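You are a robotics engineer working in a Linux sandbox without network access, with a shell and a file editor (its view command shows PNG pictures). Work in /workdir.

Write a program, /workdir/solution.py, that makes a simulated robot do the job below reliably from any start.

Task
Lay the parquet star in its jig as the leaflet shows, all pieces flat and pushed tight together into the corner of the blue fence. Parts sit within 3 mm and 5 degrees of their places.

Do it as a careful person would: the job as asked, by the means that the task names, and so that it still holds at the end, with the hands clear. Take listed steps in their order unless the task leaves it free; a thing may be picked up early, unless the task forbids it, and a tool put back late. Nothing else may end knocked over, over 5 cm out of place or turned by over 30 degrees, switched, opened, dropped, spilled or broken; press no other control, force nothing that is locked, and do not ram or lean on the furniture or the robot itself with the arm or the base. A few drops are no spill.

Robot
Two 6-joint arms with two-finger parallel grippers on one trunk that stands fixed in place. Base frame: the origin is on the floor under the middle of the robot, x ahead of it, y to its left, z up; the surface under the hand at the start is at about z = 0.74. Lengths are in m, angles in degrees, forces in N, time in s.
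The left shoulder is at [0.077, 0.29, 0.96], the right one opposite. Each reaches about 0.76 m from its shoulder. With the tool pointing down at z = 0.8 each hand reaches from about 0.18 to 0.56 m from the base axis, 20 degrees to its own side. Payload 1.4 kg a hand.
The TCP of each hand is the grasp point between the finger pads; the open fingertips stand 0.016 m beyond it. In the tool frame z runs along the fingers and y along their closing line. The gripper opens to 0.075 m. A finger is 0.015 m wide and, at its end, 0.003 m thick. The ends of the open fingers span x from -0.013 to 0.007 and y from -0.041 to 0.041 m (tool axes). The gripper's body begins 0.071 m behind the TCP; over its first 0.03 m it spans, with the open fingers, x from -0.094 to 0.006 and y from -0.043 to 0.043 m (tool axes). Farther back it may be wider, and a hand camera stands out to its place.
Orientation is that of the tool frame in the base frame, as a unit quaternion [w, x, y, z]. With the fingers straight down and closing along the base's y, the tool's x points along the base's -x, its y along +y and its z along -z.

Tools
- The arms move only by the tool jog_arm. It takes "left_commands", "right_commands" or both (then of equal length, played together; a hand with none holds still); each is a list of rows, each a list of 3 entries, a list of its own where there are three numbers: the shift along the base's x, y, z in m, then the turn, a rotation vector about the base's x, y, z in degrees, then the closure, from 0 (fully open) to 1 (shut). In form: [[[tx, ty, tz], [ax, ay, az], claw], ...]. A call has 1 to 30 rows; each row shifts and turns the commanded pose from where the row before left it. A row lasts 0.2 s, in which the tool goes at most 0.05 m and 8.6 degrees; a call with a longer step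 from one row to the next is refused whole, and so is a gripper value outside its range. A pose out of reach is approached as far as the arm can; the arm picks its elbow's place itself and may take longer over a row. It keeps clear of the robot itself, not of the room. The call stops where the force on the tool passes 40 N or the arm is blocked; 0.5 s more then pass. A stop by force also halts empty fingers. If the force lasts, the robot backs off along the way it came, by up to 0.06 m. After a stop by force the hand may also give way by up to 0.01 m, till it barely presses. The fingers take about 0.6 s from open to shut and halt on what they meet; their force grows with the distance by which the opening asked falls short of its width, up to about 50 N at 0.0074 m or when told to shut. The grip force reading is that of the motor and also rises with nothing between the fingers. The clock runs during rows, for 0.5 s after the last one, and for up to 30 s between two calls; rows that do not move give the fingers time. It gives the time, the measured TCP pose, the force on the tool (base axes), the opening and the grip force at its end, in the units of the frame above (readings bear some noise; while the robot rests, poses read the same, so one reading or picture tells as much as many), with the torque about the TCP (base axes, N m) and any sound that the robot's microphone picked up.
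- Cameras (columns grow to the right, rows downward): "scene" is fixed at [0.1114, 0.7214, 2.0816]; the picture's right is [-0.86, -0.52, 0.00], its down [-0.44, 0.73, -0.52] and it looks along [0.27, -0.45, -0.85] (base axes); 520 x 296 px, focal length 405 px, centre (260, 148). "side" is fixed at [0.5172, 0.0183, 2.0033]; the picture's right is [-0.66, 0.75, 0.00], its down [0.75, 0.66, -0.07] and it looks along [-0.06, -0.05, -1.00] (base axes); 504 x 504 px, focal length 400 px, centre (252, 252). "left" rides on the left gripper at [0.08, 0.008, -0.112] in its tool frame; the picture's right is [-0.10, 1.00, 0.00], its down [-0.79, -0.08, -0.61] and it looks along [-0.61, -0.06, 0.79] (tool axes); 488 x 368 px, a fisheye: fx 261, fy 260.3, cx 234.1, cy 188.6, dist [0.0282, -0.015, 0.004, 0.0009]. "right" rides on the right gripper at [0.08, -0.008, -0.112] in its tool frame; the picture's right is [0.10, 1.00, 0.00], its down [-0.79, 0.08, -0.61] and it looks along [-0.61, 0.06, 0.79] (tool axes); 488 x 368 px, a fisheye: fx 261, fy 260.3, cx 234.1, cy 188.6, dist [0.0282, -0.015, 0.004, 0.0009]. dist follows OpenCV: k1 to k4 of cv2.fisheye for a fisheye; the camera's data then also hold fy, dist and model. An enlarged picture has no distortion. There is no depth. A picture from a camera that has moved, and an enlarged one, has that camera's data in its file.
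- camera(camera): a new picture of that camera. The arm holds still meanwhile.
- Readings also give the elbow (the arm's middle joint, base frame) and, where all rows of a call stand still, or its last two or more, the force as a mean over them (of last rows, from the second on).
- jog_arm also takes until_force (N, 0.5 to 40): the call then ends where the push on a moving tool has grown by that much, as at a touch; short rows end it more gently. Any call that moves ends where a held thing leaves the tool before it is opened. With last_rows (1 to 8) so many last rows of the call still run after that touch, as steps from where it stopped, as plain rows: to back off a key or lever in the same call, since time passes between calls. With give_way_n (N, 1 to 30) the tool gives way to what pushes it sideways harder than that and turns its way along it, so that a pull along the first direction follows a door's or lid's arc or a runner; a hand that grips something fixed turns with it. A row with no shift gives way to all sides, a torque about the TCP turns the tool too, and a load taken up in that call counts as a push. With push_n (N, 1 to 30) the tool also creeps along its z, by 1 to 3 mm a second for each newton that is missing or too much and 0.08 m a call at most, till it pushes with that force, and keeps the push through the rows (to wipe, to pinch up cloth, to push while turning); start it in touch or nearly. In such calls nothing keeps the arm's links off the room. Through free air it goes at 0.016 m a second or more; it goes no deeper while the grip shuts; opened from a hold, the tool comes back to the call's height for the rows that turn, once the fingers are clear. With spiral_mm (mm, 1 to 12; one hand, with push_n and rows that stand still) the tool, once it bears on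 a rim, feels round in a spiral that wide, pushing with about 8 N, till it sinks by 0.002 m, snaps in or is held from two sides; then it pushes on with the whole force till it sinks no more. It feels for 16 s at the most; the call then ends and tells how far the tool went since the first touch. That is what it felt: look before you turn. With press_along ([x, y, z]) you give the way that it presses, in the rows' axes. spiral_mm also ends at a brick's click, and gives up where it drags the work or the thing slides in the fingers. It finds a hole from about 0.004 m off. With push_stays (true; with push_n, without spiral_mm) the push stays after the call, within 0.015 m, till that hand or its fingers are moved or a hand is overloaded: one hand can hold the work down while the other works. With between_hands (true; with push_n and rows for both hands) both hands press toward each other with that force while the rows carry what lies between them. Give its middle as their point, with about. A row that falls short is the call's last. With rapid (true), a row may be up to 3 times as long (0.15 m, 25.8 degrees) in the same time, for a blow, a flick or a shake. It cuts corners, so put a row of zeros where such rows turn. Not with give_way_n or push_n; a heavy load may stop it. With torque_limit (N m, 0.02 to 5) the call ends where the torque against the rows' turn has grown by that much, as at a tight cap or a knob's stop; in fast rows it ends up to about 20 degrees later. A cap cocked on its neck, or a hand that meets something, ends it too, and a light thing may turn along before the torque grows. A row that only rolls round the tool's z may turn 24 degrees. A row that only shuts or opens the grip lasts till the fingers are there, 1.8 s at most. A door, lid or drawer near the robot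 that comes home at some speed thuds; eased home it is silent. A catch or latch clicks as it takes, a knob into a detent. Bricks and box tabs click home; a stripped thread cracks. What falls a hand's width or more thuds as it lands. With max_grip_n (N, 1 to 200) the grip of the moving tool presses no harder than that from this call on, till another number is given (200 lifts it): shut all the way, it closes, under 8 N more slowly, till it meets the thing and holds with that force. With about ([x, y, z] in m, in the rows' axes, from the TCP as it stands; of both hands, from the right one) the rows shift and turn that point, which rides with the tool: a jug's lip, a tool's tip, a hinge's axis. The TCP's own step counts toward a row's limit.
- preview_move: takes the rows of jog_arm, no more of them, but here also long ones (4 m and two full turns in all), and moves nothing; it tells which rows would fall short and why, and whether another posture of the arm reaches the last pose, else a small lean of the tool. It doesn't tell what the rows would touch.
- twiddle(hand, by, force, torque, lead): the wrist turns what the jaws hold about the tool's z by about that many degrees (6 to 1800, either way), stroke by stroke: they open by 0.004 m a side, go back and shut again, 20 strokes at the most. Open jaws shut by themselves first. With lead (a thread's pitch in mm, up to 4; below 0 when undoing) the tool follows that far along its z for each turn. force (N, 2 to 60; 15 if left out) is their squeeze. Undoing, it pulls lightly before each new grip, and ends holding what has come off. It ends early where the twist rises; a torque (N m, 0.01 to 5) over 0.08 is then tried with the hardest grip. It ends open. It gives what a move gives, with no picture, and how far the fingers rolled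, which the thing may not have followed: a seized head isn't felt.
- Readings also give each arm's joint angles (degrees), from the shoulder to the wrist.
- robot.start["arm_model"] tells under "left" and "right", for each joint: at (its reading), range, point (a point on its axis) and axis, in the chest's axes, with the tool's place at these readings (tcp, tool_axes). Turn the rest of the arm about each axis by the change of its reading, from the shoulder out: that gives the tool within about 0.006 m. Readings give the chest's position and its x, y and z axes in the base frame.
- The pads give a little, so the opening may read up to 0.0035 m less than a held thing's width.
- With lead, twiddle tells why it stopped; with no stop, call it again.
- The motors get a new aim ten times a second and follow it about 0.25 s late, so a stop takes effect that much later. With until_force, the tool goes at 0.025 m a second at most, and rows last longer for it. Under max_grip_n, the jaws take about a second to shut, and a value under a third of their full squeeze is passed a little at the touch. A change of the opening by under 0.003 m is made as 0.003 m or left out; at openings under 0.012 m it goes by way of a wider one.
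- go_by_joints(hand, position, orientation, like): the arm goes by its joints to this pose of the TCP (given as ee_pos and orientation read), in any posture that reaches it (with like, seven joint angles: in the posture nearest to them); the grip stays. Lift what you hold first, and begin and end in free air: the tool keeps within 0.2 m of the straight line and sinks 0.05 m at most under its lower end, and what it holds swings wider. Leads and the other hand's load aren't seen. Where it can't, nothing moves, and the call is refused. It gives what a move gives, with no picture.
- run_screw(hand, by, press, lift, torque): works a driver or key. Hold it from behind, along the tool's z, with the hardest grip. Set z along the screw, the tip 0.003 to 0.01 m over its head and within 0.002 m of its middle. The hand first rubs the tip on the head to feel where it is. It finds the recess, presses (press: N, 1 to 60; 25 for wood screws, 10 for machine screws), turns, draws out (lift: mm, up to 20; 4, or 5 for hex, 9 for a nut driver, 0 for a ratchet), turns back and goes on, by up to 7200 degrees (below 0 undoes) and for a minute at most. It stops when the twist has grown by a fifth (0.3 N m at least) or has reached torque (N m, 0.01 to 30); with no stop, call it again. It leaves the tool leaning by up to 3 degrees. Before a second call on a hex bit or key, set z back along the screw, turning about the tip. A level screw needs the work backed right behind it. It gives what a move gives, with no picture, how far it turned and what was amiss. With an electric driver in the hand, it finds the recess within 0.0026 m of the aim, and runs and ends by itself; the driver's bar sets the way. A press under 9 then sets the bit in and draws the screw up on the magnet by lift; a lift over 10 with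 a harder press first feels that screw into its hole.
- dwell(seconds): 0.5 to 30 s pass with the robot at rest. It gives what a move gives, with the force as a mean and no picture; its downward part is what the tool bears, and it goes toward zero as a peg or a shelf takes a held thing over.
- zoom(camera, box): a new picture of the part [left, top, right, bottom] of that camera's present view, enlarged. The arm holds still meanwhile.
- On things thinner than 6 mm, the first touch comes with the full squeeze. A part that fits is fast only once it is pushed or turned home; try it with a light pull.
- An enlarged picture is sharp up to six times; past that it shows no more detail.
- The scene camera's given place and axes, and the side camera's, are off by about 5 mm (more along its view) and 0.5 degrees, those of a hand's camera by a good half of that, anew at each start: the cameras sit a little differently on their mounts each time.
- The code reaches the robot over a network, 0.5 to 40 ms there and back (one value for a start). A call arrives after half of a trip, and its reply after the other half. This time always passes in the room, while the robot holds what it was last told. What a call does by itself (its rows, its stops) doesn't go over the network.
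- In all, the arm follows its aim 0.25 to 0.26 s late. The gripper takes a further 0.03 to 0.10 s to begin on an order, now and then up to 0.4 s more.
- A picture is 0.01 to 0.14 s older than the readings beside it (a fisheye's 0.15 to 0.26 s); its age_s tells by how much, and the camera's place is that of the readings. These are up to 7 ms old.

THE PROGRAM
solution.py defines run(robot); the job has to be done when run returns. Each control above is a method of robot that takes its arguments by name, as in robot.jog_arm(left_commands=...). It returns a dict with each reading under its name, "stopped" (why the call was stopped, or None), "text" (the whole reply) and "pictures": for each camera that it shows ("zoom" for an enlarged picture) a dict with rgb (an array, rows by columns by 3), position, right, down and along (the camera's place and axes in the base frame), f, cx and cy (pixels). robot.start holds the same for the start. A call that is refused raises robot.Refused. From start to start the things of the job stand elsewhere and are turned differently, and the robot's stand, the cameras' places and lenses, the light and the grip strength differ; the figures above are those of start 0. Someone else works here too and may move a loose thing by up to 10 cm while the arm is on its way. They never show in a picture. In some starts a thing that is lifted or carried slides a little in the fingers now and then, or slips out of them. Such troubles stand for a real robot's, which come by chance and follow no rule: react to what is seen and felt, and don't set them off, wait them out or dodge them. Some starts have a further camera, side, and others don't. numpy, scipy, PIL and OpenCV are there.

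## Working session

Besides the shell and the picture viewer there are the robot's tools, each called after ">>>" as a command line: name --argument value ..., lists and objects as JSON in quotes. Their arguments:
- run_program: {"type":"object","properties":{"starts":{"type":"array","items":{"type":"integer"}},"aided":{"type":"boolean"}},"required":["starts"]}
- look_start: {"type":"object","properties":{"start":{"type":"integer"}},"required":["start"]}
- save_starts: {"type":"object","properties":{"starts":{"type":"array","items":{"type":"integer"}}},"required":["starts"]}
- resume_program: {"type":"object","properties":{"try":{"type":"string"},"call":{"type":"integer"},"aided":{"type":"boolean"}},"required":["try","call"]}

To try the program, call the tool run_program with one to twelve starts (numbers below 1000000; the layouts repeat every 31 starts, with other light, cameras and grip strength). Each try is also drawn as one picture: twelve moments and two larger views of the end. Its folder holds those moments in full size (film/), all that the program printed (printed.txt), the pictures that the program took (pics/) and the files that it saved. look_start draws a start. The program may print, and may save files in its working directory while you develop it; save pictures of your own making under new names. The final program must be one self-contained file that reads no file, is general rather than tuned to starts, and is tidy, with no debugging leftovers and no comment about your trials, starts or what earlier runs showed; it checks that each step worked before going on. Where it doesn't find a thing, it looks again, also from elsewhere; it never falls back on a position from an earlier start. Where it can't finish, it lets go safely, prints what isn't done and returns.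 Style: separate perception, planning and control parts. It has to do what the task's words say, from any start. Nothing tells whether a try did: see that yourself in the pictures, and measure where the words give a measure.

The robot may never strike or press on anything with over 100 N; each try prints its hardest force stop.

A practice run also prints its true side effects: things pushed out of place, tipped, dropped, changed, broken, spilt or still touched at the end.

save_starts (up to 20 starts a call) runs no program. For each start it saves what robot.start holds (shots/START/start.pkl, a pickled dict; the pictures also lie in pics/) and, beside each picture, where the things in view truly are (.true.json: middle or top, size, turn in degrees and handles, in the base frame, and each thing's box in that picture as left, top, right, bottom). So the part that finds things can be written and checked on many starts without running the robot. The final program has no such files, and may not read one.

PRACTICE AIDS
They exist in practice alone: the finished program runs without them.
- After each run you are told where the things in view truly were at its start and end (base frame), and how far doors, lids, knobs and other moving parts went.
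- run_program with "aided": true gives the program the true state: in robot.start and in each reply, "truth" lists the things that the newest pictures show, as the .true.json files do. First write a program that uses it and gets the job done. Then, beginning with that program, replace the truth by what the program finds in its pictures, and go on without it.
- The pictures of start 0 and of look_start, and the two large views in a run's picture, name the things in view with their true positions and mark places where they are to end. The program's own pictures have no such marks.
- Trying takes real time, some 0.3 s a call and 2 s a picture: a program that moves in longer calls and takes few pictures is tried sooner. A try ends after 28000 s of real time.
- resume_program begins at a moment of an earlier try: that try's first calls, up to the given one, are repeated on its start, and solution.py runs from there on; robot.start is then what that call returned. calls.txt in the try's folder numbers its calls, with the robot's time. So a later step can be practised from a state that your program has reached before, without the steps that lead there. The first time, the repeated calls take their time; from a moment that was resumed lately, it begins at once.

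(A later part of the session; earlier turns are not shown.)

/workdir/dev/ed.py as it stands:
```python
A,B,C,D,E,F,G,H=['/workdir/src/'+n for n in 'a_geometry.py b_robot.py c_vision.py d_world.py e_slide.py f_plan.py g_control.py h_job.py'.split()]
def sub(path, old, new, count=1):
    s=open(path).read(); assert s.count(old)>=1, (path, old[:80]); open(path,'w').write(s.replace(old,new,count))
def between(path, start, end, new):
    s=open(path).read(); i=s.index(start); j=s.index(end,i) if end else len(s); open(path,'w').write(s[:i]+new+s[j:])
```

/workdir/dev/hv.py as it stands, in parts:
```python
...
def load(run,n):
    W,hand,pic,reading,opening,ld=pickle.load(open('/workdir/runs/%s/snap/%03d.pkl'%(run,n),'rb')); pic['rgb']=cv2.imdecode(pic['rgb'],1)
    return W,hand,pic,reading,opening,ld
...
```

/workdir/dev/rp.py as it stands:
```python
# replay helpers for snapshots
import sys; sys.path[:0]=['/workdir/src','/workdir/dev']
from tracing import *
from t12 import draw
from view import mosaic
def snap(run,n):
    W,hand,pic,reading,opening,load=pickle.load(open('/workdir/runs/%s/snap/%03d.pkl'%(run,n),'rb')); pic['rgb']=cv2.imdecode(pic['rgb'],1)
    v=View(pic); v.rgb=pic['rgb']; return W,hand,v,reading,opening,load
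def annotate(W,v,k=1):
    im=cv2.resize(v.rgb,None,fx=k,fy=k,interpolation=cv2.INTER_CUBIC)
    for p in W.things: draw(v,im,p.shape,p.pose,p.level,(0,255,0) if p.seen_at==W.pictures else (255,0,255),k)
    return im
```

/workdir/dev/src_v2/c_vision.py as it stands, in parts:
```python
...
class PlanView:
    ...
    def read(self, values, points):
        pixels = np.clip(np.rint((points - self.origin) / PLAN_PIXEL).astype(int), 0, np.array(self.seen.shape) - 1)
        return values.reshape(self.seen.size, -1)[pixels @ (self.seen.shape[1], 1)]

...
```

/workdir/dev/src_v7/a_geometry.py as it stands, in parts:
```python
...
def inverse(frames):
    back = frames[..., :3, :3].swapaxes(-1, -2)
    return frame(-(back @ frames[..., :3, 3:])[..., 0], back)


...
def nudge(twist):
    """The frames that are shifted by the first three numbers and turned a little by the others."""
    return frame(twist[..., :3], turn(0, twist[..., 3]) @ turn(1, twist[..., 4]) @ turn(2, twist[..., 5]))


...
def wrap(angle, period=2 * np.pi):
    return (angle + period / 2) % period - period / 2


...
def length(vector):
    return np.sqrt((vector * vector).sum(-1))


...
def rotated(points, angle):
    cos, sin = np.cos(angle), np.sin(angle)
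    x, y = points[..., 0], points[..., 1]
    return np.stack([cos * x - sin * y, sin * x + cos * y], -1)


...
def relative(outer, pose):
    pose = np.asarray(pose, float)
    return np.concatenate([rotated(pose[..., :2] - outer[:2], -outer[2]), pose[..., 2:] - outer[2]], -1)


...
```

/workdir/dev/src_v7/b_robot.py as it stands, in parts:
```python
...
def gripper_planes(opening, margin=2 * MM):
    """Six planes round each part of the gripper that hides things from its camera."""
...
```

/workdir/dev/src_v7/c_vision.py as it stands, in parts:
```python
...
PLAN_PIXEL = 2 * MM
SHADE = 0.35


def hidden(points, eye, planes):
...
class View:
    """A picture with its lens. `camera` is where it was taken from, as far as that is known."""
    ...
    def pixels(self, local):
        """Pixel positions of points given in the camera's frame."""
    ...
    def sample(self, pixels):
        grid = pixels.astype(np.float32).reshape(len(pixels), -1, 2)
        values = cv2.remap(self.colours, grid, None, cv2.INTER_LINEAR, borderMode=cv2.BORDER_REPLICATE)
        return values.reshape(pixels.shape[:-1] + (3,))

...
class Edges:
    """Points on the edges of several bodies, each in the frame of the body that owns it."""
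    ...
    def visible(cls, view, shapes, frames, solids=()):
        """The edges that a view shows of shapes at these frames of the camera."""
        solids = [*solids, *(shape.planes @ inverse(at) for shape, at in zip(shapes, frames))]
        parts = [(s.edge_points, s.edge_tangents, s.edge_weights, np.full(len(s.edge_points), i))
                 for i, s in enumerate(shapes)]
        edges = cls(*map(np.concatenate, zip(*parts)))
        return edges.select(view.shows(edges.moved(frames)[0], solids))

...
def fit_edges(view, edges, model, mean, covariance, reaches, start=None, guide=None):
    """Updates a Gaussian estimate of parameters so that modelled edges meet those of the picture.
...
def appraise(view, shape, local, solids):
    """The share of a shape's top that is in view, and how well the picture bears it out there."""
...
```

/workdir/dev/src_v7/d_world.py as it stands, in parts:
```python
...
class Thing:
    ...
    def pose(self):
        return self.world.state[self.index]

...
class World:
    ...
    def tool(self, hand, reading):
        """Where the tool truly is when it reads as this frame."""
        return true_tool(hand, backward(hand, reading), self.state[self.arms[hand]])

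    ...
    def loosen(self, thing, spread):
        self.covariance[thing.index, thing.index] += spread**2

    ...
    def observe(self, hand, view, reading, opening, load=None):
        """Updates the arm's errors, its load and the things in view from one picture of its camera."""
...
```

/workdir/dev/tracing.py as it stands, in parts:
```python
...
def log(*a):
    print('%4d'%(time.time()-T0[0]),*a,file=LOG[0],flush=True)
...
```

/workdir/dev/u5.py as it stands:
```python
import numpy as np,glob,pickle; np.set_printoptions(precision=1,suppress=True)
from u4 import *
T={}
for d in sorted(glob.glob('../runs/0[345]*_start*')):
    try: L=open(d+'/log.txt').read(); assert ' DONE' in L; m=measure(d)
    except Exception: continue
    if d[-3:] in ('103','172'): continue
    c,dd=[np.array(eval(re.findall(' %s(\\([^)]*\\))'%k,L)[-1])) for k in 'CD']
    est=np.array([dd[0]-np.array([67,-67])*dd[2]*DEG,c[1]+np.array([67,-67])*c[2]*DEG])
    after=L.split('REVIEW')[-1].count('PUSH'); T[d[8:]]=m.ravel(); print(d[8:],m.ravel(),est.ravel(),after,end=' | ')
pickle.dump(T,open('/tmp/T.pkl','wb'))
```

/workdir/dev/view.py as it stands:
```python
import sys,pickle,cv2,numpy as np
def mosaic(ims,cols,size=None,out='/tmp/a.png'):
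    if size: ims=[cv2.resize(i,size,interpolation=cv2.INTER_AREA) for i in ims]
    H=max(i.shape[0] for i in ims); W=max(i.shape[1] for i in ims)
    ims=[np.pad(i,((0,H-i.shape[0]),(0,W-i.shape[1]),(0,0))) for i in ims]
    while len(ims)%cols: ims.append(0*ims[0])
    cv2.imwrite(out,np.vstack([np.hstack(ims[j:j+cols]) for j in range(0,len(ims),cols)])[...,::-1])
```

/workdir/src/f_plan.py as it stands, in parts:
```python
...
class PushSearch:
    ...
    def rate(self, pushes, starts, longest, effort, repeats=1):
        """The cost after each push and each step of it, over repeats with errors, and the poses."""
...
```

```bash
cd /workdir/dev; python - <<'E'
s=open('u5.py').read()
s=s.replace("assert ' DONE' in L;","assert ' DONE' in L and ' D(' in L.split(' DONE')[1];").replace("print(d[8:],m.ravel(),est.ravel(),after,end=' | ')","print(d[8:],after,end=' | ') if not after else None")
open('u5.py','w').write(s)
E
python u5.py 2>/dev/null; cat > u6.py <<'E'
# accuracy of the last pictures against the audited end state
from rp import *
import glob,re,c_vision
T=pickle.load(open('/tmp/T.pkl','rb')); MODE=sys.argv[1]
if MODE!='old':
    K=float(MODE)
    def ne(self, pixels, across, reach, tops=False):
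        offsets = np.arange(-reach - 1.5, reach + 4.1, 0.5)
        sideways = across[:, None, None, ::-1] * (1, -1) * np.array([-1.5, 0, 1.5])[:, None]
        profile = self.sample(pixels[:, None, None] + offsets[:, None, None] * across[:, None, None] + sideways).mean(2)
        b=profile[...,0]; valley=np.maximum(np.maximum(b[:,10:-1],b[:,8:-3])-b[:,5:-6],0)
        profile,offsets=profile[:,:-5],offsets[:-5]
        step, offsets = length(profile[:, 4:] - profile[:, :-4]), offsets[3:-3]
        before, here, after = step[:, :-2], step[:, 1:-1], step[:, 2:]
        merit = ((here >= before) & (here > after)) * np.sqrt(here) * np.exp(-(offsets / reach) ** 2-valley*TOPS[0]/K)
        best = np.arange(len(step)), merit.argmax(1)
        shift = (before - after)[best] / np.minimum((before - 2 * here + after)[best], -1e-6) / 4
        return offsets[best[1]] + np.clip(shift, -0.5, 0.5), here[best] * (merit[best] > 0)
    View.nearest_edges=ne; TOPS=[0]; dr=Edges.drawn
    def drawn(s,v,f): TOPS[0]=(s.points[:,2:]==THICKNESS); return dr(s,v,f)
    Edges.drawn=drawn
E=[]
for run,m in T.items():
    L=open('/workdir/runs/%s/log.txt'%run).read(); last=re.split('PUSH|CARRY|DRAG',L)[-1]; ns=[int(x) for x in re.findall('pic (\\d+)',last)]
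    try: W=snap(run,ns[0])[0]
    except Exception as e: continue
    ends=pickle.load(open('/workdir/runs/%s/world.pkl'%run,'rb')); D,C=[min((i for i,p in enumerate(ends.pieces) if p.present and p.shape is STRIP),key=lambda i:length(relative(ends.jig.pose,ends.pieces[i].pose)[:2]-SLOTS[k].pose[:2])) for k in (-1,-2)]
    for n in ns:
        W,hand,v,reading,opening,ld=snap(run,n)
        for p in W.pieces:
            if p.present: W.loosen(p,np.array([1.5*MM,1.5*MM,1*DEG]))
        W.observe(hand,v,reading,opening,ld)
        inner=[p for p in W.pieces if p.present and p.shape is not STRIP and p.seen_at==W.pictures]
        sl=[min((s for s in SLOTS if s.shape is p.shape),key=lambda s:length(s.pose[:2]-relative(W.jig.pose,p.pose)[:2])) for p in inner]
        off=np.mean([relative(W.jig.pose,p.pose)[:2]-s.pose[:2] for p,s in zip(inner,sl)],0)
        for k,(i,s) in enumerate(((D,SLOTS[-1]),(C,SLOTS[-2]))):
            p=W.pieces[i]
            if p.seen_at==W.pictures and W.appraise(v,p)[0]>.8:
                e=relative(W.jig.pose,p.pose)-s.pose; e[2]=wrap(e[2]); e[:2]-=off
                est=e[k]*1e3+np.array([67,-67])*e[2]*(-1,1)[k]; t=m[2*k:2*k+2]
                if np.isfinite(t).all(): E.append((k,t.mean(),est.mean()-t.mean(),np.diff(est-t)[0]/2))
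E=np.array(E); np.set_printoptions(precision=2)
print(MODE,len(E),'bias',E[:,2].mean().round(2),'sd',E[:,2].std().round(2),'pct',np.percentile(E[:,2],[0,5,50,95,100]),'slope',np.polyfit(E[:,1],E[:,2],1),'yaw sd',E[:,3].std().round(2))
E
(python u6.py old & python u6.py .15; wait)
```

```text
055_start173 0 | old 69 bias 0.25 sd 0.53 pct [-1.41 -0.61  0.28  1.09  1.24] slope [-0.62 -0.45] yaw sd 0.25
.15 69 bias 0.07 sd 0.47 pct [-1.34 -0.63  0.08  0.86  1.06] slope [-0.56 -0.57] yaw sd 0.26
```

```bash
cd /workdir/dev; ls ../runs/056_start172/pics; python - <<'E'
import cv2,glob,numpy as np
z=sorted(glob.glob('../runs/056_start172/pics/*zoom.png')); h=sorted(glob.glob('../runs/056_start172/pics/*right.png'))
a=cv2.imread(z[2]); b=cv2.imread(h[-2])[0:200,80:390]
cv2.imwrite('/tmp/a.png',np.hstack([cv2.resize(a[150:488],None,fx=2,fy=2,interpolation=cv2.INTER_CUBIC)[:600],cv2.resize(b,None,fx=3,fy=3,interpolation=cv2.INTER_CUBIC)])*1.5)
E
grep -A3 " DONE" ../runs/034_start103/log.txt | cut -c1-100; ls ../runs/034_start103/pics | tail -2; cat ../runs/034_start103/pics/*zoom.json
```

```text
766_zoom.json
766_zoom.png
769_left.json
769_left.png
770_zoom.json
770_zoom.png
773_left.json
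773_left.png
774_zoom.json
774_zoom.png
780_right.json
780_right.png
781_zoom.json
781_zoom.png
784_right.json
784_right.png
785_zoom.json
785_zoom.png
1403 DONE {'fetch': 9, 'push': 47, 'carry': 22} cpu 187
1403 A(0.1,-0.4,-0.0) B(-0.4,-0.0,0.0) S1(0.2,-0.0,-0.0) T1(0.1,-0.1,-0.2) T2(0.3,0.0,-0.0) D1(0.3,0
787_zoom.json
787_zoom.png
{"position": [-0.042, -1.0474, 1.769], "right": [0.8952, -0.4456, 0.0], "down": [-0.2933, -0.5892, -0.7529], "along": [0.3355, 0.674, -0.6581], "f": 2702.2, "cx": 205.8, "cy": 289.8, "age_s": 0.102}[ WARN:0@0.030] global loadsave.cpp:1063 imwrite_ Unsupported depth image for selected encoder is fallbacked to CV_8U.
```

View /tmp/a.png

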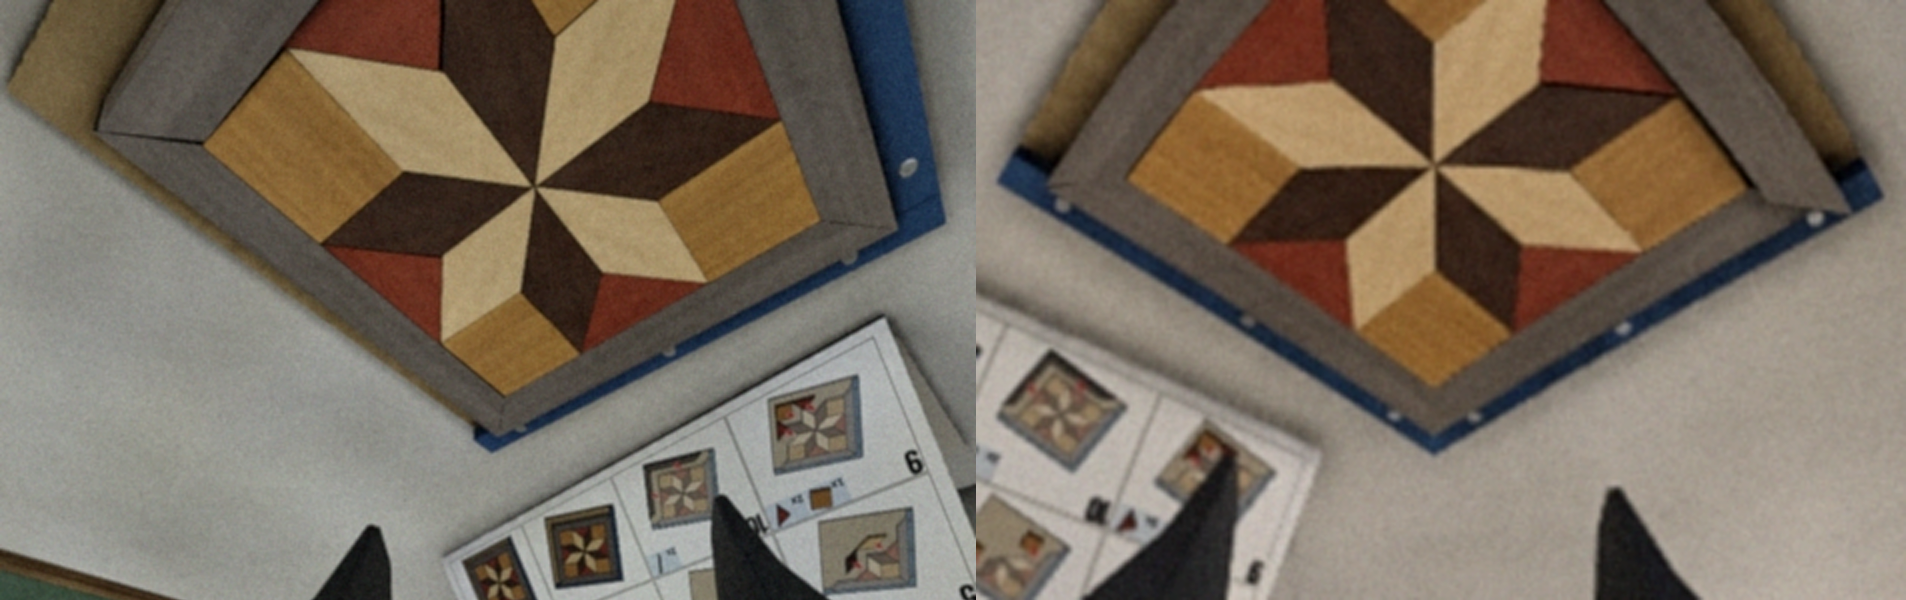

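```bash
cd /workdir/dev; cat > u7.py <<'E'
from rp import *
import glob,re
def wide(W,view,shape,grasp):
    def model(state): return (inverse(view.mount) @ nudge(state) @ grasp)[..., None, :, :]
    edges = Edges.visible(view, [shape], model(np.zeros(6)))
    tries=np.array([(x*MM,0,z*MM,0,s*DEG,0) for x in np.arange(-26,27,2) for z in (-6,-3,0,3,6) for s in (-9,-6,-3,0,3,6,9)])
    r=edges.rate(view,model(tries)[:,0]); out=[]
    spread = np.array([5 * MM, 0.7 * MM, 5 * MM, 1 * DEG, 6 * DEG, 1 * DEG])
    for k in np.argsort(-r)[:6]:
        s,_=fit_edges(view, edges, model, tries[k]*(1,0,0,0,0,0), np.diag(spread**2), (5, 4, 3), tries[k]); out.append((edges.rate(view,model(s[None])[:,0])[0],s))
    return max(out,key=lambda o:o[0])
for run in sorted(glob.glob('/workdir/runs/055*'))+sorted(glob.glob('/workdir/runs/042*')):
    run=run.split('/')[-1]; L=open('/workdir/runs/%s/log.txt'%run).read()
    for m in re.finditer(r'CARRY \w+ r\d+ .*? -> \((.*?)\) final(?:.*\n){3,6}?.*pic (\d+) .*held(?:.*\n){1,5}?.*carried (\w+) off (.*)',L):
        W,hand,v,reading,opening,ld=snap(run,int(m[2])); g=ld.grasp.copy(); W.observe(hand,v,reading,opening,ld)
        v.blockers=gripper_planes(opening)@v.mount
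        sc,s=wide(W,v,STRIP,g); old=(ld.grasp@inverse(g))
        if sc-ld.score>.08 or abs(s[0])>6*MM: print(run,m[2],m[1],'old %.2f'%ld.score,old[:3,3]*1e3,'wide %.2f'%sc,s[:3]*1e3,s[3:]/DEG,m[3],m[4])
E
python u7.py
```

```text
Traceback (most recent call last):
  File "/workdir/dev/u7.py", line 17, in <module>
    sc,s=wide(W,v,STRIP,g); old=(ld.grasp@inverse(g))
         ~~~~^^^^^^^^^^^^^
  File "/workdir/dev/u7.py", line 7, in wide
    r=edges.rate(view,model(tries)[:,0]); out=[]
  File "/workdir/src/c_vision.py", line 199, in rate
    return copies.support(view, frames).reshape(len(frames), count) @ self.weights / self.weights.sum()
           ~~~~~~~~~~~~~~^^^^^^^^^^^^^^
  File "/workdir/src/c_vision.py", line 190, in support
    offset, strength = view.nearest_edges(pixels, across, 2)
                       ~~~~~~~~~~~~~~~~~~^^^^^^^^^^^^^^^^^^^
  File "/workdir/src/c_vision.py", line 79, in nearest_edges
    profile = self.sample(pixels[:, None, None] + offsets[:, None, None] * across[:, None, None] + sideways).mean(2)
              ~~~~~~~~~~~^^^^^^^^^^^^^^^^^^^^^^^^^^^^^^^^^^^^^^^^^^^^^^^^^^^^^^^^^^^^^^^^^^^^^^^^^^^^^^^^^^^
  File "/workdir/src/c_vision.py", line 65, in sample
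    values = cv2.remap(self.colours, grid, None, cv2.INTER_LINEAR, borderMode=cv2.BORDER_REPLICATE)
cv2.error: OpenCV(4.12.0) /io/opencv/modules/imgproc/src/imgwarp.cpp:1713: error: (-215:Assertion failed) dst.cols < SHRT_MAX && dst.rows < SHRT_MAX && src.cols < SHRT_MAX && src.rows < SHRT_MAX in function 'remap'
```

```bash
cd /workdir/dev; python - <<'E'
from ed import *
sub(C,"""        values = cv2.remap(self.colours, grid, None, cv2.INTER_LINEAR, borderMode=cv2.BORDER_REPLICATE)
        return values.reshape(pixels.shape[:-1] + (3,))""","""        values = [cv2.remap(self.colours, part, None, cv2.INTER_LINEAR, borderMode=cv2.BORDER_REPLICATE)
                  for part in np.array_split(grid, 1 + len(grid) // MOST_REMAP_ROWS)]
        return np.concatenate(values).reshape(pixels.shape[:-1] + (3,))""")
sub(C,"SHADE = 0.35\n","SHADE = 0.35\nMOST_REMAP_ROWS = 32000\n")
E
python u7.py
```

```text
055_start172 26 -38,-130,90 old 0.66 [-4.3  -0.27  0.38] wide 0.71 [-20.83   0.21   7.37] [-0.26 -3.86 -0.28] True [0.56 4.83] 1.1
055_start172 37 -151,-29,-180 old 0.66 [ 0.67  0.12 -3.77] wide 0.70 [ 6.38  0.   -8.19] [-0.16  0.85 -0.05] True [1.25 3.48] -0.1
055_start172 139 -130,-243,0 old 0.71 [-3.7  -0.11 -4.37] wide 0.72 [-6.34 -0.18 -5.35] [ 0.52 -3.1  -0.15] True [3.53 0.05] -0.1
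055_start172 147 -247,-130,-90 old 0.64 [ 0.16  1.05 -0.63] wide 0.84 [-7.13  1.08 -0.13] [-0.48  0.17  0.97] True [3.38 8.36] -1.1
055_start173 133 -247,-127,-90 old 0.84 [-0.1   0.29  0.96] wide 0.84 [-26.05   0.14   0.54] [-0.02 -1.08  0.34] True [4.3 4.4] -0.3
055_start174 31 -74,-130,90 old 0.91 [-0.18  0.03  0.74] wide 0.94 [7.48 0.07 1.94] [ 0.04 -0.53 -0.24] True [-1.5   1.04] -0.2
055_start174 150 -130,-243,0 old 0.84 [ 2.04 -0.38 -1.71] wide 0.85 [10.13 -0.54 -6.25] [ 0.61 -0.47  0.74] True [ 2.87 -2.5 ] 0.8
055_start175 128 -169,-243,0 old 0.83 [-0.35 -0.02 -4.89] wide 0.97 [ 3.66 -0.01 -4.96] [0.02 3.91 0.06] True [-2.08  0.06] -0.7
055_start176 132 -181,-247,0 old 0.84 [ 0.2   0.1  -0.87] wide 0.90 [-13.22   0.28  -3.33] [-0.08  1.48 -0.04] True [6.45 2.56] -0.2
055_start177 159 -130,-243,0 old 0.81 [ 0.24  0.77 -1.67] wide 0.93 [ 1.71  1.16 -0.9 ] [-0.16 -0.48  0.06] True [-3.9 -3.4] -0.3
055_start178 16 -38,-130,90 old 0.69 [-1.04 -0.03 -1.16] wide 0.83 [-2.01  0.37 -2.06] [-0.55 -2.13 -0.54] True [-1.03  2.73] 0.8
055_start178 22 -145,-26,-180 old 0.79 [ 2.79  1.01 -0.59] wide 0.79 [ 8.84  0.86 -5.34] [-0.28 -0.3   0.06] True [-5.72 -2.  ] 0.9
055_start179 17 -74,-133,90 old 0.73 [-6.   -0.39 10.79] wide 0.74 [-10.83  -0.    -2.53] [ 0.05  6.19 -0.08] True [ 1.23 11.23] -0.7
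055_start180 21 -145,-26,-180 old 0.92 [-0.05 -0.03 -1.62] wide 0.94 [-10.06  -0.16  -2.09] [ 0.03  0.98 -0.15] True [ 0.67 -0.56] -0.1
055_start182 141 -130,-243,0 old 0.83 [-0.03  0.14 -0.78] wide 0.89 [-23.98   0.21   0.73] [-0.03  2.29  0.04] True [2.76 0.57] -0.3
055_start184 31 -169,-52,-180 old 0.85 [-3.18  0.09 -1.22] wide 0.87 [-8.    0.17  1.3 ] [-0.18  0.69 -0.52] True [-1.16  0.9 ] -0.2
055_start184 144 -130,-243,0 old 0.83 [ 1.24 -0.75 -0.15] wide 0.85 [-6.47 -0.14  0.53] [-0.05 -2.65 -0.14] True [ 0.1  -2.47] -0.5
042_start160 125 -130,-243,0 old 0.83 [-2.4  -0.03 -0.88] wide 0.86 [-6.34  0.01  0.48] [0.04 0.4  0.32] True [-2.91  3.95] 0.6
042_start160 136 -243,-127,-90 old 0.63 [-2.97  0.05 -2.56] wide 0.65 [-15.68   0.68   3.26] [-0.5  -2.5  -0.23] True [ 2.15 -0.08] 0.4
042_start163 132 -247,-127,-90 old 0.48 [-2.01 -0.19 -3.52] wide 0.79 [-0.7  -0.    0.25] [-0.24  3.79 -0.08] True [-0.1  -5.78] 0.0
042_start167 17 -26,-130,90 old 0.45 [-0. -0.  0.] wide 0.67 [-24.4   -0.25  -2.8 ] [-0.34  8.76  1.05] False [-35.63 308.37] 178.5
042_start167 19 -26,-130,90 old 0.85 [-0.72  0.96  0.64] wide 0.93 [-20.21   1.06  -2.2 ] [-0.26  3.67  0.52] True [-0.02  8.41] -0.8
042_start168 16 -29,-130,90 old 0.72 [-0.3   0.02 -0.36] wide 0.71 [-13.73   0.43   6.39] [-0.66 -3.31 -0.34] True [-1.63  3.37] 0.5
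042_start169 114 -133,-243,0 old 0.87 [ 0.04 -0.32 -2.36] wide 0.97 [-1.36  1.    4.04] [-0.18 -0.5   0.36] False [ 164.93 -203.29] -88.4
042_start169 117 -130,-243,0 old 0.80 [-2.17 -0.11 -7.87] wide 0.90 [-9.59  0.44 -4.21] [-0.04  3.45 -0.75] True [7.64 2.63] -0.2
```

```bash
cd /workdir/dev; cat > u8.py <<'E'
from rp import *
import glob,re
def held(view,shape,grasp,pen):
    def model(state): return (inverse(view.mount) @ nudge(state) @ grasp)[..., None, :, :]
    def merit(states):
        frames = model(states)[:, 0]
        eye_heights = inverse(frames)[:, 2, 3] - shape.height
        swings = abs(states[:, 4]) * (shape is STRIP)
        return edges.rate(view, frames) * np.clip(0.4 + eye_heights / (30 * MM), 0, 1) - swings / (35 * DEG)
    edges = Edges.visible(view, [shape], model(np.zeros(6)))
    if len(edges.points)<10: return [(grasp,0)]*len(pen)
    spread = np.array([5 * MM, 0.7 * MM, 5 * MM, 1 * DEG, 6 * DEG, 1 * DEG])
    steps=np.arange(-2,2.1,.4)
    tries = np.array([[(x, 0, z, 0, swing, 0) for z in steps for swing in (-1, 0, 1)] for x in steps])
    starts=[spread*row[np.argmax(merit(spread*row)-.03*length(row))] for row in tries]
    states=np.array([fit_edges(view, edges, model, np.zeros(6), np.diag(spread**2), (5, 4, 3), s)[0] for s in starts])
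    m=merit(states); out=[]
    for p in pen:
        k=np.argmax(m-p*length(states/spread)); out.append((nudge(states[k])@grasp,m[k]))
    return out
R=[]
for run in sorted(glob.glob('/workdir/runs/%s*'%sys.argv[1])):
    run=run.split('/')[-1]; L=open('/workdir/runs/%s/log.txt'%run).read()
    for m in re.finditer(r'CARRY \w+ (\w)\d+ .*? -> \((.*?)\) final.*\n.*lower True.*\n.*shut.*\n.*picked True.*\n.*pic (\d+) .*held.*\n.*lower True.*\n(?:.*pic.*\n){1,2}.*carried True off \[(.*)\]',L):
        W,hand,v,reading,opening,ld=snap(run,int(m[3])); g=ld.grasp.copy(); W.observe(hand,v,reading,opening,ld)
        v.blockers=gripper_planes(opening)@v.mount; off=np.array(m[4].split(),float); T=W.tool(hand,reading)
        row=[m[1]=='r',length(off)]
        for gg,sc in held(v,ld.piece.shape,g,(.03,.06)):
            gg=gg if sc>FAIR_SCORE else g
            d=rotated((T@gg-T@ld.grasp)[:2,3]*1e3,-W.jig.pose[2]); row.append(length(off-d))
        R.append(row)
        if abs(row[2]-row[1])>3: print(run,m[1],m[3],np.array(row[1:]))
R=np.array(R)
for k in (0,1): print(k,(R[:,0]==k).sum(),np.percentile(R[R[:,0]==k,1:],[50,90,97,100],axis=0).T)
E
(python u8.py 055 > /tmp/1.txt & python u8.py 042 > /tmp/2.txt; wait); cat /tmp/1.txt /tmp/2.txt
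```

```text
055_start172 r 26 [4.86 1.2  1.2 ]
055_start172 r 147 [9.02 3.51 3.51]
055_start178 r 22 [6.06 2.81 2.81]
055_start179 r 17 [11.3   1.18  1.18]
055_start181 r 19 [8.47 3.36 3.36]
055_start184 s 122 [1.98 5.67 1.98]
0 156 [[2.54 5.19 6.92 8.97]
 [2.6  5.3  6.72 8.92]
 [2.56 5.2  6.72 8.92]]
1 48 [[ 2.54  6.59  8.79 11.3 ]
 [ 2.32  5.72  6.72  8.4 ]
 [ 2.32  5.72  6.72  8.4 ]]
042_start163 r 132 [5.78 1.34 2.95]
042_start165 r 26 [4.62 0.55 0.55]
042_start169 t 105 [7.15 3.19 3.19]
0 173 [[1.92 3.69 5.27 9.83]
 [1.92 3.6  5.06 9.85]
 [1.96 3.6  5.06 9.85]]
1 46 [[2.46 4.8  5.73 8.41]
 [2.28 4.63 6.79 8.22]
 [2.35 4.64 6.79 8.22]]
```

```bash
cd /workdir; wc -l src/*.py; cat src/h_job.py
```

```text
   283 src/a_geometry.py
   157 src/b_robot.py
   276 src/c_vision.py
   706 src/d_world.py
   110 src/e_slide.py
   709 src/f_plan.py
   209 src/g_control.py
   416 src/h_job.py
  2866 total
from g_control import *

# ======================================================================================
# The job
# ======================================================================================

# Views of the table for the left hand, mirrored for the right: x, y, z, heading, tilt.
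SURVEY = [(0.45, 0.17, 0.93, -20, 10), (0.52, 0.15, 0.91, -35, 18), (0.60, 0.34, 0.93, 0, 28),
          (0.50, 0.36, 0.93, 0, 10), (0.38, 0.18, 0.93, -10, 0), (0.38, 0.45, 0.93, 5, 0), (0.26, 0.36, 0.95, 0, 0)]
WIDER_SURVEY = [(0.26, 0.14, 0.93, -25, 0), (0.26, 0.56, 0.93, 25, 0), (0.40, 0.57, 0.91, 25, 10),
                (0.53, 0.52, 0.90, 20, 24), (0.63, 0.40, 0.88, -5, 35), (0.60, 0.20, 0.90, -20, 32),
                (0.50, 0.30, 0.90, -50, 15), (0.36, 0.02, 0.92, -30, 5)]
PARKED = (0.26, 0.42, 0.95, 0, 0)
# The error that a laid piece may keep, by the number of tries that did not lessen it.
ALLOWANCES = np.array([1.5, 1.8, 2.4, 2.4, 2.4, 2.4, 3, 3, 3, 4, 4, 4, 4, 6, 6, 6, 6, 12]) * MM
NEARLY_THERE = 25 * MM
STEPS_PER_SLOT = 90
# Where a lost piece is sought, and how clearly it has to show after each of these views.
SEEK_OFFSETS, SEEK_REACH = 0.08 * np.array([(0, 0), (-1, 0), (0, 1), (1, 0), (0, -1)]), 0.14
SEEK_RATES = (1.5, 1.3, 1.2, 1.05, 0.8)
BOARD_QUARTERS = np.array(list(itertools.product((-0.22, -0.04), repeat=2)))


def sided(hand, view):
    x, y, z, heading, tilt = view
    return posture((x, y * HANDS[hand], z), heading * HANDS[hand] * DEG, tilt * DEG)


class Unfinished(Exception):
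    """The job cannot be brought to its end."""


class Job:
    def __init__(self, robot):
        self.world = World(robot.start)
        self.arms = {hand: Arm(robot, self.world, hand) for hand in HANDS}
        self.arm = self.arms["right"]
        self.rng = np.random.default_rng(0)
        self.laid = {}
        self.setbacks = Counter()
        self.handled = None

    def use(self, hand):
        """Makes this the working arm, with the other out of its way."""
        if hand != self.arm.hand:
            self.park(self.arm)
            self.arm = self.arms[hand]
        return self.arm

    def park(self, arm):
        goal = sided(arm.hand, PARKED)
        if length(goal[:3] - arm.posture[:3]) > 0.1:
            arm.travel(goal)

    # ---- looking

    def all_found(self):
        return all(self.world.count(shape) >= PIECES_PER_SHAPE for shape in PIECE_SHAPES)

    def survey(self):
        for hand in HANDS:
            arm = self.use(hand)
            for index, view in enumerate(SURVEY):
                arm.travel(sided(hand, view), MAX_OPENING)
                picture = arm.look(calibrate=index == 0)
                if self.world.jig and index < 4:
                    self.world.leaflet.watch(picture, self.world.jig)
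        self.search_table(WIDER_SURVEY)
        if not self.world.jig:
            raise Unfinished("the jig was not found")
        self.world.note_area()

    def search_table(self, views):
        """Looks from more places, each time a little differently, till every piece is found."""
        for hand in sorted(HANDS, key=lambda hand: hand != self.arm.hand):
            for view in views:
                if self.all_found():
                    return
                self.use(hand).travel(sided(hand, view + self.rng.uniform(-1, 1, 5) * (0.015, 0.03, 0.01, 12, 2)))
                self.world.discover_faint(hand, self.arm.look())

    def inspect(self, hand, piece, near=None, shunned=()):
        """Looks at where a piece should be, from elsewhere if need be; tells whether it lies flat there."""
        tried, top = [], piece.top
        for _ in range(3):
            view = self.look_at(hand, piece.top if piece.present else top, near, [*shunned, *tried])
            tried.append(self.arm.posture)
            if piece.seen_at < self.world.pictures:
                self.world.loosen(piece, UNSURE / 2)
            elif not self.world.surprised:
                break
        piece.present &= piece.seen_at > self.world.pictures - len(tried) and not piece.on_edge
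        if piece.present and piece.score < CLEAR_SCORE and piece.on_edge is None:
            piece.present = self.lies_flat(piece, view)
        part_overlaps(self.world)
        return piece.present

    def lies_flat(self, piece, view):
        """Checks a piece that does not show clearly, as it may lean or lie on others."""
        views, tried, top = [view], [], piece.top
        while not StraySearch(self.world, views, piece, top.mean(0)[:2], 30 * MM).best().flat:
            if len(views) == 3:
                return False
            tried.append(self.arm.posture)
            views.append(self.look_at(self.arm.hand, top, shunned=tried))
        return True

    def look_at(self, hand, corners, near=None, shunned=(), distance=0.19):
        arm = self.use(hand)
        arm.travel(viewpoint(self.world, hand, corners, arm.posture if near is None else near, shunned, distance))
        return arm.look()

    def nearest_hand(self, point):
        return min(HANDS, key=lambda hand: length(point[:2] - shoulder(hand)[:2]) - 0.08 * (hand == self.arm.hand))

    def seek(self, piece, shift=(0, 0)):
        """Looks all round where a piece was last, or so far from there, and sees to it that it lies flat.

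        Tells whether it turned up.
        """
        top, views = piece.top + (*shift, 0), []
        offsets = SEEK_OFFSETS + self.rng.normal(0, 0.015 * min(piece.searches, 2), SEEK_OFFSETS.shape)
        for offset, least_rate in zip(offsets, SEEK_RATES):
            corners = top + (*offset, 0)
            views.append(self.look_at(self.nearest_hand(corners.mean(0)), corners, distance=0.26))
            if piece.present:
                top = piece.top
                if piece.score > CLEAR_SCORE and not piece.on_edge or self.inspect(self.arm.hand, piece):
                    return True
            elif not self.world.is_missing(piece):
                return True
            stray = StraySearch(self.world, views, piece, top.mean(0)[:2], SEEK_REACH).best()
            if stray.rate > least_rate and self.see_to(piece, stray):
                return True
        piece.searches += 1
        return False

    def just_seen(self, hand, piece):
        """Whether this hand's last picture, taken close by, showed the piece."""
        return (hand == self.arm.hand and piece.seen_at == self.world.pictures
                and length(self.arm.posture[:2] - piece.pose[:2]) < 0.12)

    def checked(self, planner):
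        """A plan that is made, or made anew, after a close look with the hand that is to act."""
        plan = planner(tuple(HANDS), None)
        if plan is None or self.just_seen(plan.hand, plan.piece):
            return plan, plan is None
        if not self.inspect(plan.hand, plan.piece, plan.posture):
            return None, False
        return planner((plan.hand,), plan.piece), False

    # ---- acting

    def carry(self, plan):
        """Carries a piece and tells whether it was put down where planned."""
        arm, piece, self.handled = self.use(plan.hand), plan.piece, plan.piece
        if not arm.pick(plan):
            self.world.loosen(piece, UNSURE / 2)
            self.inspect(plan.hand, piece)
            return False
        done = arm.put_down(plan.goal)
        if done:
            arm.let_go(UNSURE / 4)
        else:
            arm.put_back()
        return self.inspect(plan.hand, piece) and done

    def push(self, plan):
        arm, self.handled = self.use(plan.hand), plan.piece
        pushed = arm.drag(plan) if plan.drag else arm.push(plan)
        for piece, pose in plan.outcome.items():
            way = misfit(piece.shape, pose, piece.pose)
            if pushed:
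                self.world.state[piece.index] = pose
            slack = (1.5 * MM if piece is plan.piece else 0.3 * MM) + 0.25 * way
            self.world.loosen(piece, slack * np.array([1, 1, 1.5 / piece.shape.radius]))
        self.inspect(plan.hand, plan.piece)

    def see_to(self, piece, stray):
        """Looks at a stray piece from two sides, then rakes or lifts it unless it lies flat.

        Tells whether it was there and anything could be done.
        """
        plan = None if stray.flat else plan_remedy(self.world, piece, stray, self.rng)
        hand, corners = plan.hand if plan else self.nearest_hand(stray.middle), apply(stray.frame, piece.shape.corners)
        corners[:, 2] = corners[:, 2].max()
        views = [self.look_at(hand, corners, plan and plan.posture)]
        views.append(self.look_at(hand, corners, shunned=[self.arm.posture]))
        stray = StraySearch(self.world, views, piece, stray.middle[:2], 40 * MM).best()
        if stray.rate < SEEK_RATES[-1]:
            return False
        self.world.put_by(hand, piece, flat_pose(stray.frame), UNSURE / 4)
        if stray.flat and self.inspect(hand, piece):
            return True
        piece.present = False
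        plan = plan_remedy(self.world, piece, stray, self.rng, [hand])
        if plan is None:
            return False
        piece.seen_to.append(piece.outline)
        if isinstance(plan, Rake):
            self.arm.rake(plan)
            pose, piece.on_edge = np.r_[stray.middle[:2] + 0.8 * plan.stroke, piece.pose[2]], None
        else:
            pose = flat_pose(self.arm.rescue(plan, piece, stray) @ frame(MIDDLE))
        self.world.put(piece, pose)
        piece.present, piece.searches, self.handled = False, 0, piece
        return True

    # ---- the pattern

    def target(self, slot):
        """A slot's pose in the jig's frame for now."""
        if slot.leeway:
            later = SLOTS[SLOTS.index(slot) + 2]
            if later not in self.laid or self.error(later) > 3 * MM:
                return slot.pose - (slot.leeway, 0, 0)
        return slot.pose

    def error(self, slot):
        return misfit(slot.shape, relative(self.world.jig.pose, self.laid[slot].pose), self.target(slot))

    def tolerance(self, slot):
        return 1.0 if self.target(slot) is slot.pose else 3.0

    def loose_pieces(self):
        return [piece for piece in self.world.pieces if piece.present and piece not in self.laid.values()]

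    def in_the_way(self, slot, margin):
        """The loose pieces that lie on the board within a margin of a slot."""
        outline = placed(slot.shape.outline, compose(self.world.jig.pose, slot.pose))
        return [piece for piece in self.loose_pieces() if piece.level == BOARD and gap(piece.outline, outline) < margin]

    def fetch(self, pieces):
        """Pushes one of these pieces toward where it can be gripped."""
        def lack(piece):
            others = [other.outline for other in self.world.pieces if other.present and other is not piece]
            return grip_lack(piece.shape, piece.pose, np.array(others), 0) + 10 * MM * self.setbacks[piece]

        def planner(hands, _):
            return plan_fetch(self.world, piece, margin, self.rng, hands) if piece.present else None

        piece = min(pieces, key=lack)
        self.setbacks[piece] += 1
        margin = min(10 + 4 * self.setbacks[piece], 30) * MM
        plan, _ = self.checked(planner)
        if plan:
            self.push(plan)

    def clearance(self, piece):
        """The room that the fingers need beside a piece; less will do for one that is hard to get at."""
        return 2.5 * MM if self.setbacks[piece] < 5 else MM

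    def move(self, pieces, target):
        """Takes one step toward having one of these pieces at target, or off the board with none.

        Gives the piece once it has been put down there.
        """
        def planner(hands, chosen):
            plans = [plan_carry(self.world, piece, target, self.rng, hands, self.clearance(piece))
                     for piece in ([chosen] if chosen else pieces)]
            return min(filter(None, plans), key=lambda plan: plan.cost + self.setbacks[plan.piece] / 2, default=None)

        plan, hopeless = self.checked(planner)
        if hopeless:
            self.fetch(pieces)
        elif plan and self.carry(plan):
            return plan.piece if plan.final else None
        elif plan:
            self.setbacks[plan.piece] += 1
        return None

    def search_everywhere(self, slot):
        """Searches the whole table for a piece that this slot lacks, then where it was lost and round the board."""
        self.setbacks[slot.shape] += 1
        if self.setbacks[slot.shape] > 5:
            raise Unfinished(f"a {slot.shape.name} is nowhere to be seen")
        self.search_table(SURVEY + WIDER_SURVEY)
        for piece in self.world.pieces:
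            if piece.shape is slot.shape and self.world.is_missing(piece):
                piece.seen_to.clear()
                for shift in [(0, 0), *(placed(BOARD_QUARTERS, self.world.jig.pose) - piece.pose[:2])]:
                    if self.seek(piece, shift):
                        return

    def take_stock(self, slots):
        """Forgets laid pieces that have left the board, and counts those as laid that lie nearly at these slots."""
        self.laid = {slot: piece for slot, piece in self.laid.items() if piece.level == BOARD}
        for slot in slots:
            place = compose(self.world.jig.pose, slot.pose)
            for piece in self.in_the_way(slot, NEARLY_THERE):
                if piece.shape is slot.shape and misfit(slot.shape, piece.pose, place) < NEARLY_THERE:
                    self.laid.setdefault(slot, piece)

    def fill(self, slot):
        """Takes one step toward having a piece at this slot."""
        kin = [piece for piece in self.loose_pieces() if piece.shape is slot.shape]
        in_the_way = self.in_the_way(slot, 45 * MM)
        if not kin:
            self.search_everywhere(slot)
        elif any(piece not in kin for piece in in_the_way) or len(in_the_way) > 1:
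            self.move(in_the_way, None)
        elif piece := self.move(in_the_way or kin, self.target(slot)):
            self.laid[slot] = piece

    def lay_anew(self, slot):
        """Tries to lift a piece that pushing does not seat, and to put it down again."""
        piece = self.laid.pop(slot)
        for _ in range(3):
            if piece.present and self.move([piece], self.target(slot)):
                self.laid[slot] = piece
                return

    def excess(self, slot):
        """A laid piece's error as a share of what it may keep."""
        return self.error(slot) / self.tolerance(slot) / ALLOWANCES[min(self.setbacks[slot], len(ALLOWANCES) - 1)]

    def tighten(self):
        """Takes one step toward having the laid pieces in their places; tells whether any was left."""
        def planner(hands, _):
            targets = {piece: (compose(self.world.jig.pose, self.target(slot)), 0.6 * MM * self.tolerance(slot) ** 1.5)
                       for slot, piece in self.laid.items() if piece.present}
            return plan_seating(self.world, targets, self.rng, hands)

        worst = max(self.laid, key=self.excess)
        if self.excess(worst) < 1:
            return False
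        errors = {slot: self.error(slot) for slot in self.laid}
        plan, hopeless = self.checked(planner)
        if plan:
            self.push(plan)
        elif hopeless:
            self.world.loosen(self.laid[worst], UNSURE / 8)
            self.inspect(self.arm.hand, self.laid[worst], shunned=[self.arm.posture])
        progress = max(error - self.error(slot) for slot, error in errors.items() if error > errors[worst] / 2)
        if progress < 0.6 * MM + errors[worst] / 10:
            self.setbacks[worst] += 1
            if self.setbacks[worst] % 4 == 0 and self.excess(worst) > 1:
                self.lay_anew(worst)
        return True

    def account_for_all(self):
        """Takes one step toward knowing where every piece lies; tells whether any was left.

        The piece that was handled last comes first, since it may hide others.
        """
        missing = [piece for piece in self.world.pieces if not piece.present and (
            piece in self.laid.values() or self.world.is_missing(piece) and not piece.searches)]
        if not missing:
            return False
        piece = self.handled if self.handled in missing else missing[0]
        if piece in self.laid.values():
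            piece.present = piece is not self.handled
            if not (piece.present and self.inspect(self.arm.hand, piece)):
                self.laid = {slot: other for slot, other in self.laid.items() if other is not piece}
        else:
            self.seek(piece)
        return True

    def complete(self, slots):
        """Works till these slots are filled and tight."""
        for _ in range(STEPS_PER_SLOT):
            if self.account_for_all():
                continue
            self.take_stock(slots)
            empty = [slot for slot in slots if slot not in self.laid]
            intruders = [piece for slot in self.laid for piece in self.in_the_way(slot, -4 * MM)]
            if intruders:
                self.move(intruders, None)
            elif empty:
                self.fill(empty[0])
            elif not self.tighten():
                return
        raise Unfinished(f"piece {len(slots)} of {len(SLOTS)} ({slots[-1].shape.name}) could not be laid")

    def review(self):
        """Looks over the whole star anew, from several sides."""
        for piece in self.laid.values():
            self.world.loosen(piece, UNSURE / 10)
        for slot in SLOTS:
            self.setbacks[slot] = 0
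            if slot.shape is SQUARE:
                piece = self.laid[slot]
                self.inspect("left" if slot.pose[1] > -PANEL / 2 else "right", piece)

    def do(self):
        self.survey()
        for count in range(1, len(SLOTS) + 1):
            self.complete(SLOTS[:count])
        self.review()
        self.complete(SLOTS)

    def undone(self):
        """The pieces that are not in their places, by their numbers in the order of laying."""
        return [f"{number} ({slot.shape.name})" for number, slot in enumerate(SLOTS, 1)
                if slot not in self.laid or self.error(slot) > 3 * MM]

    def withdraw(self):
        """Puts back what is still held and takes the hands out of the way."""
        self.arm.recover()
        if self.arm.load:
            self.arm.put_back()
        self.park(self.arm)


def run(robot):
    job = Job(robot)
    try:
        job.do()
    except Exception as trouble:
        print(f"Stopped: {trouble}.")
    undone = job.undone()
    print(f"Not in place: pieces {', '.join(undone)}." if undone else "The parquet star is laid.")
    try:
        job.withdraw()
    except robot.Refused as refusal:
        print(f"The hand could not be taken away: {refusal}")
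```

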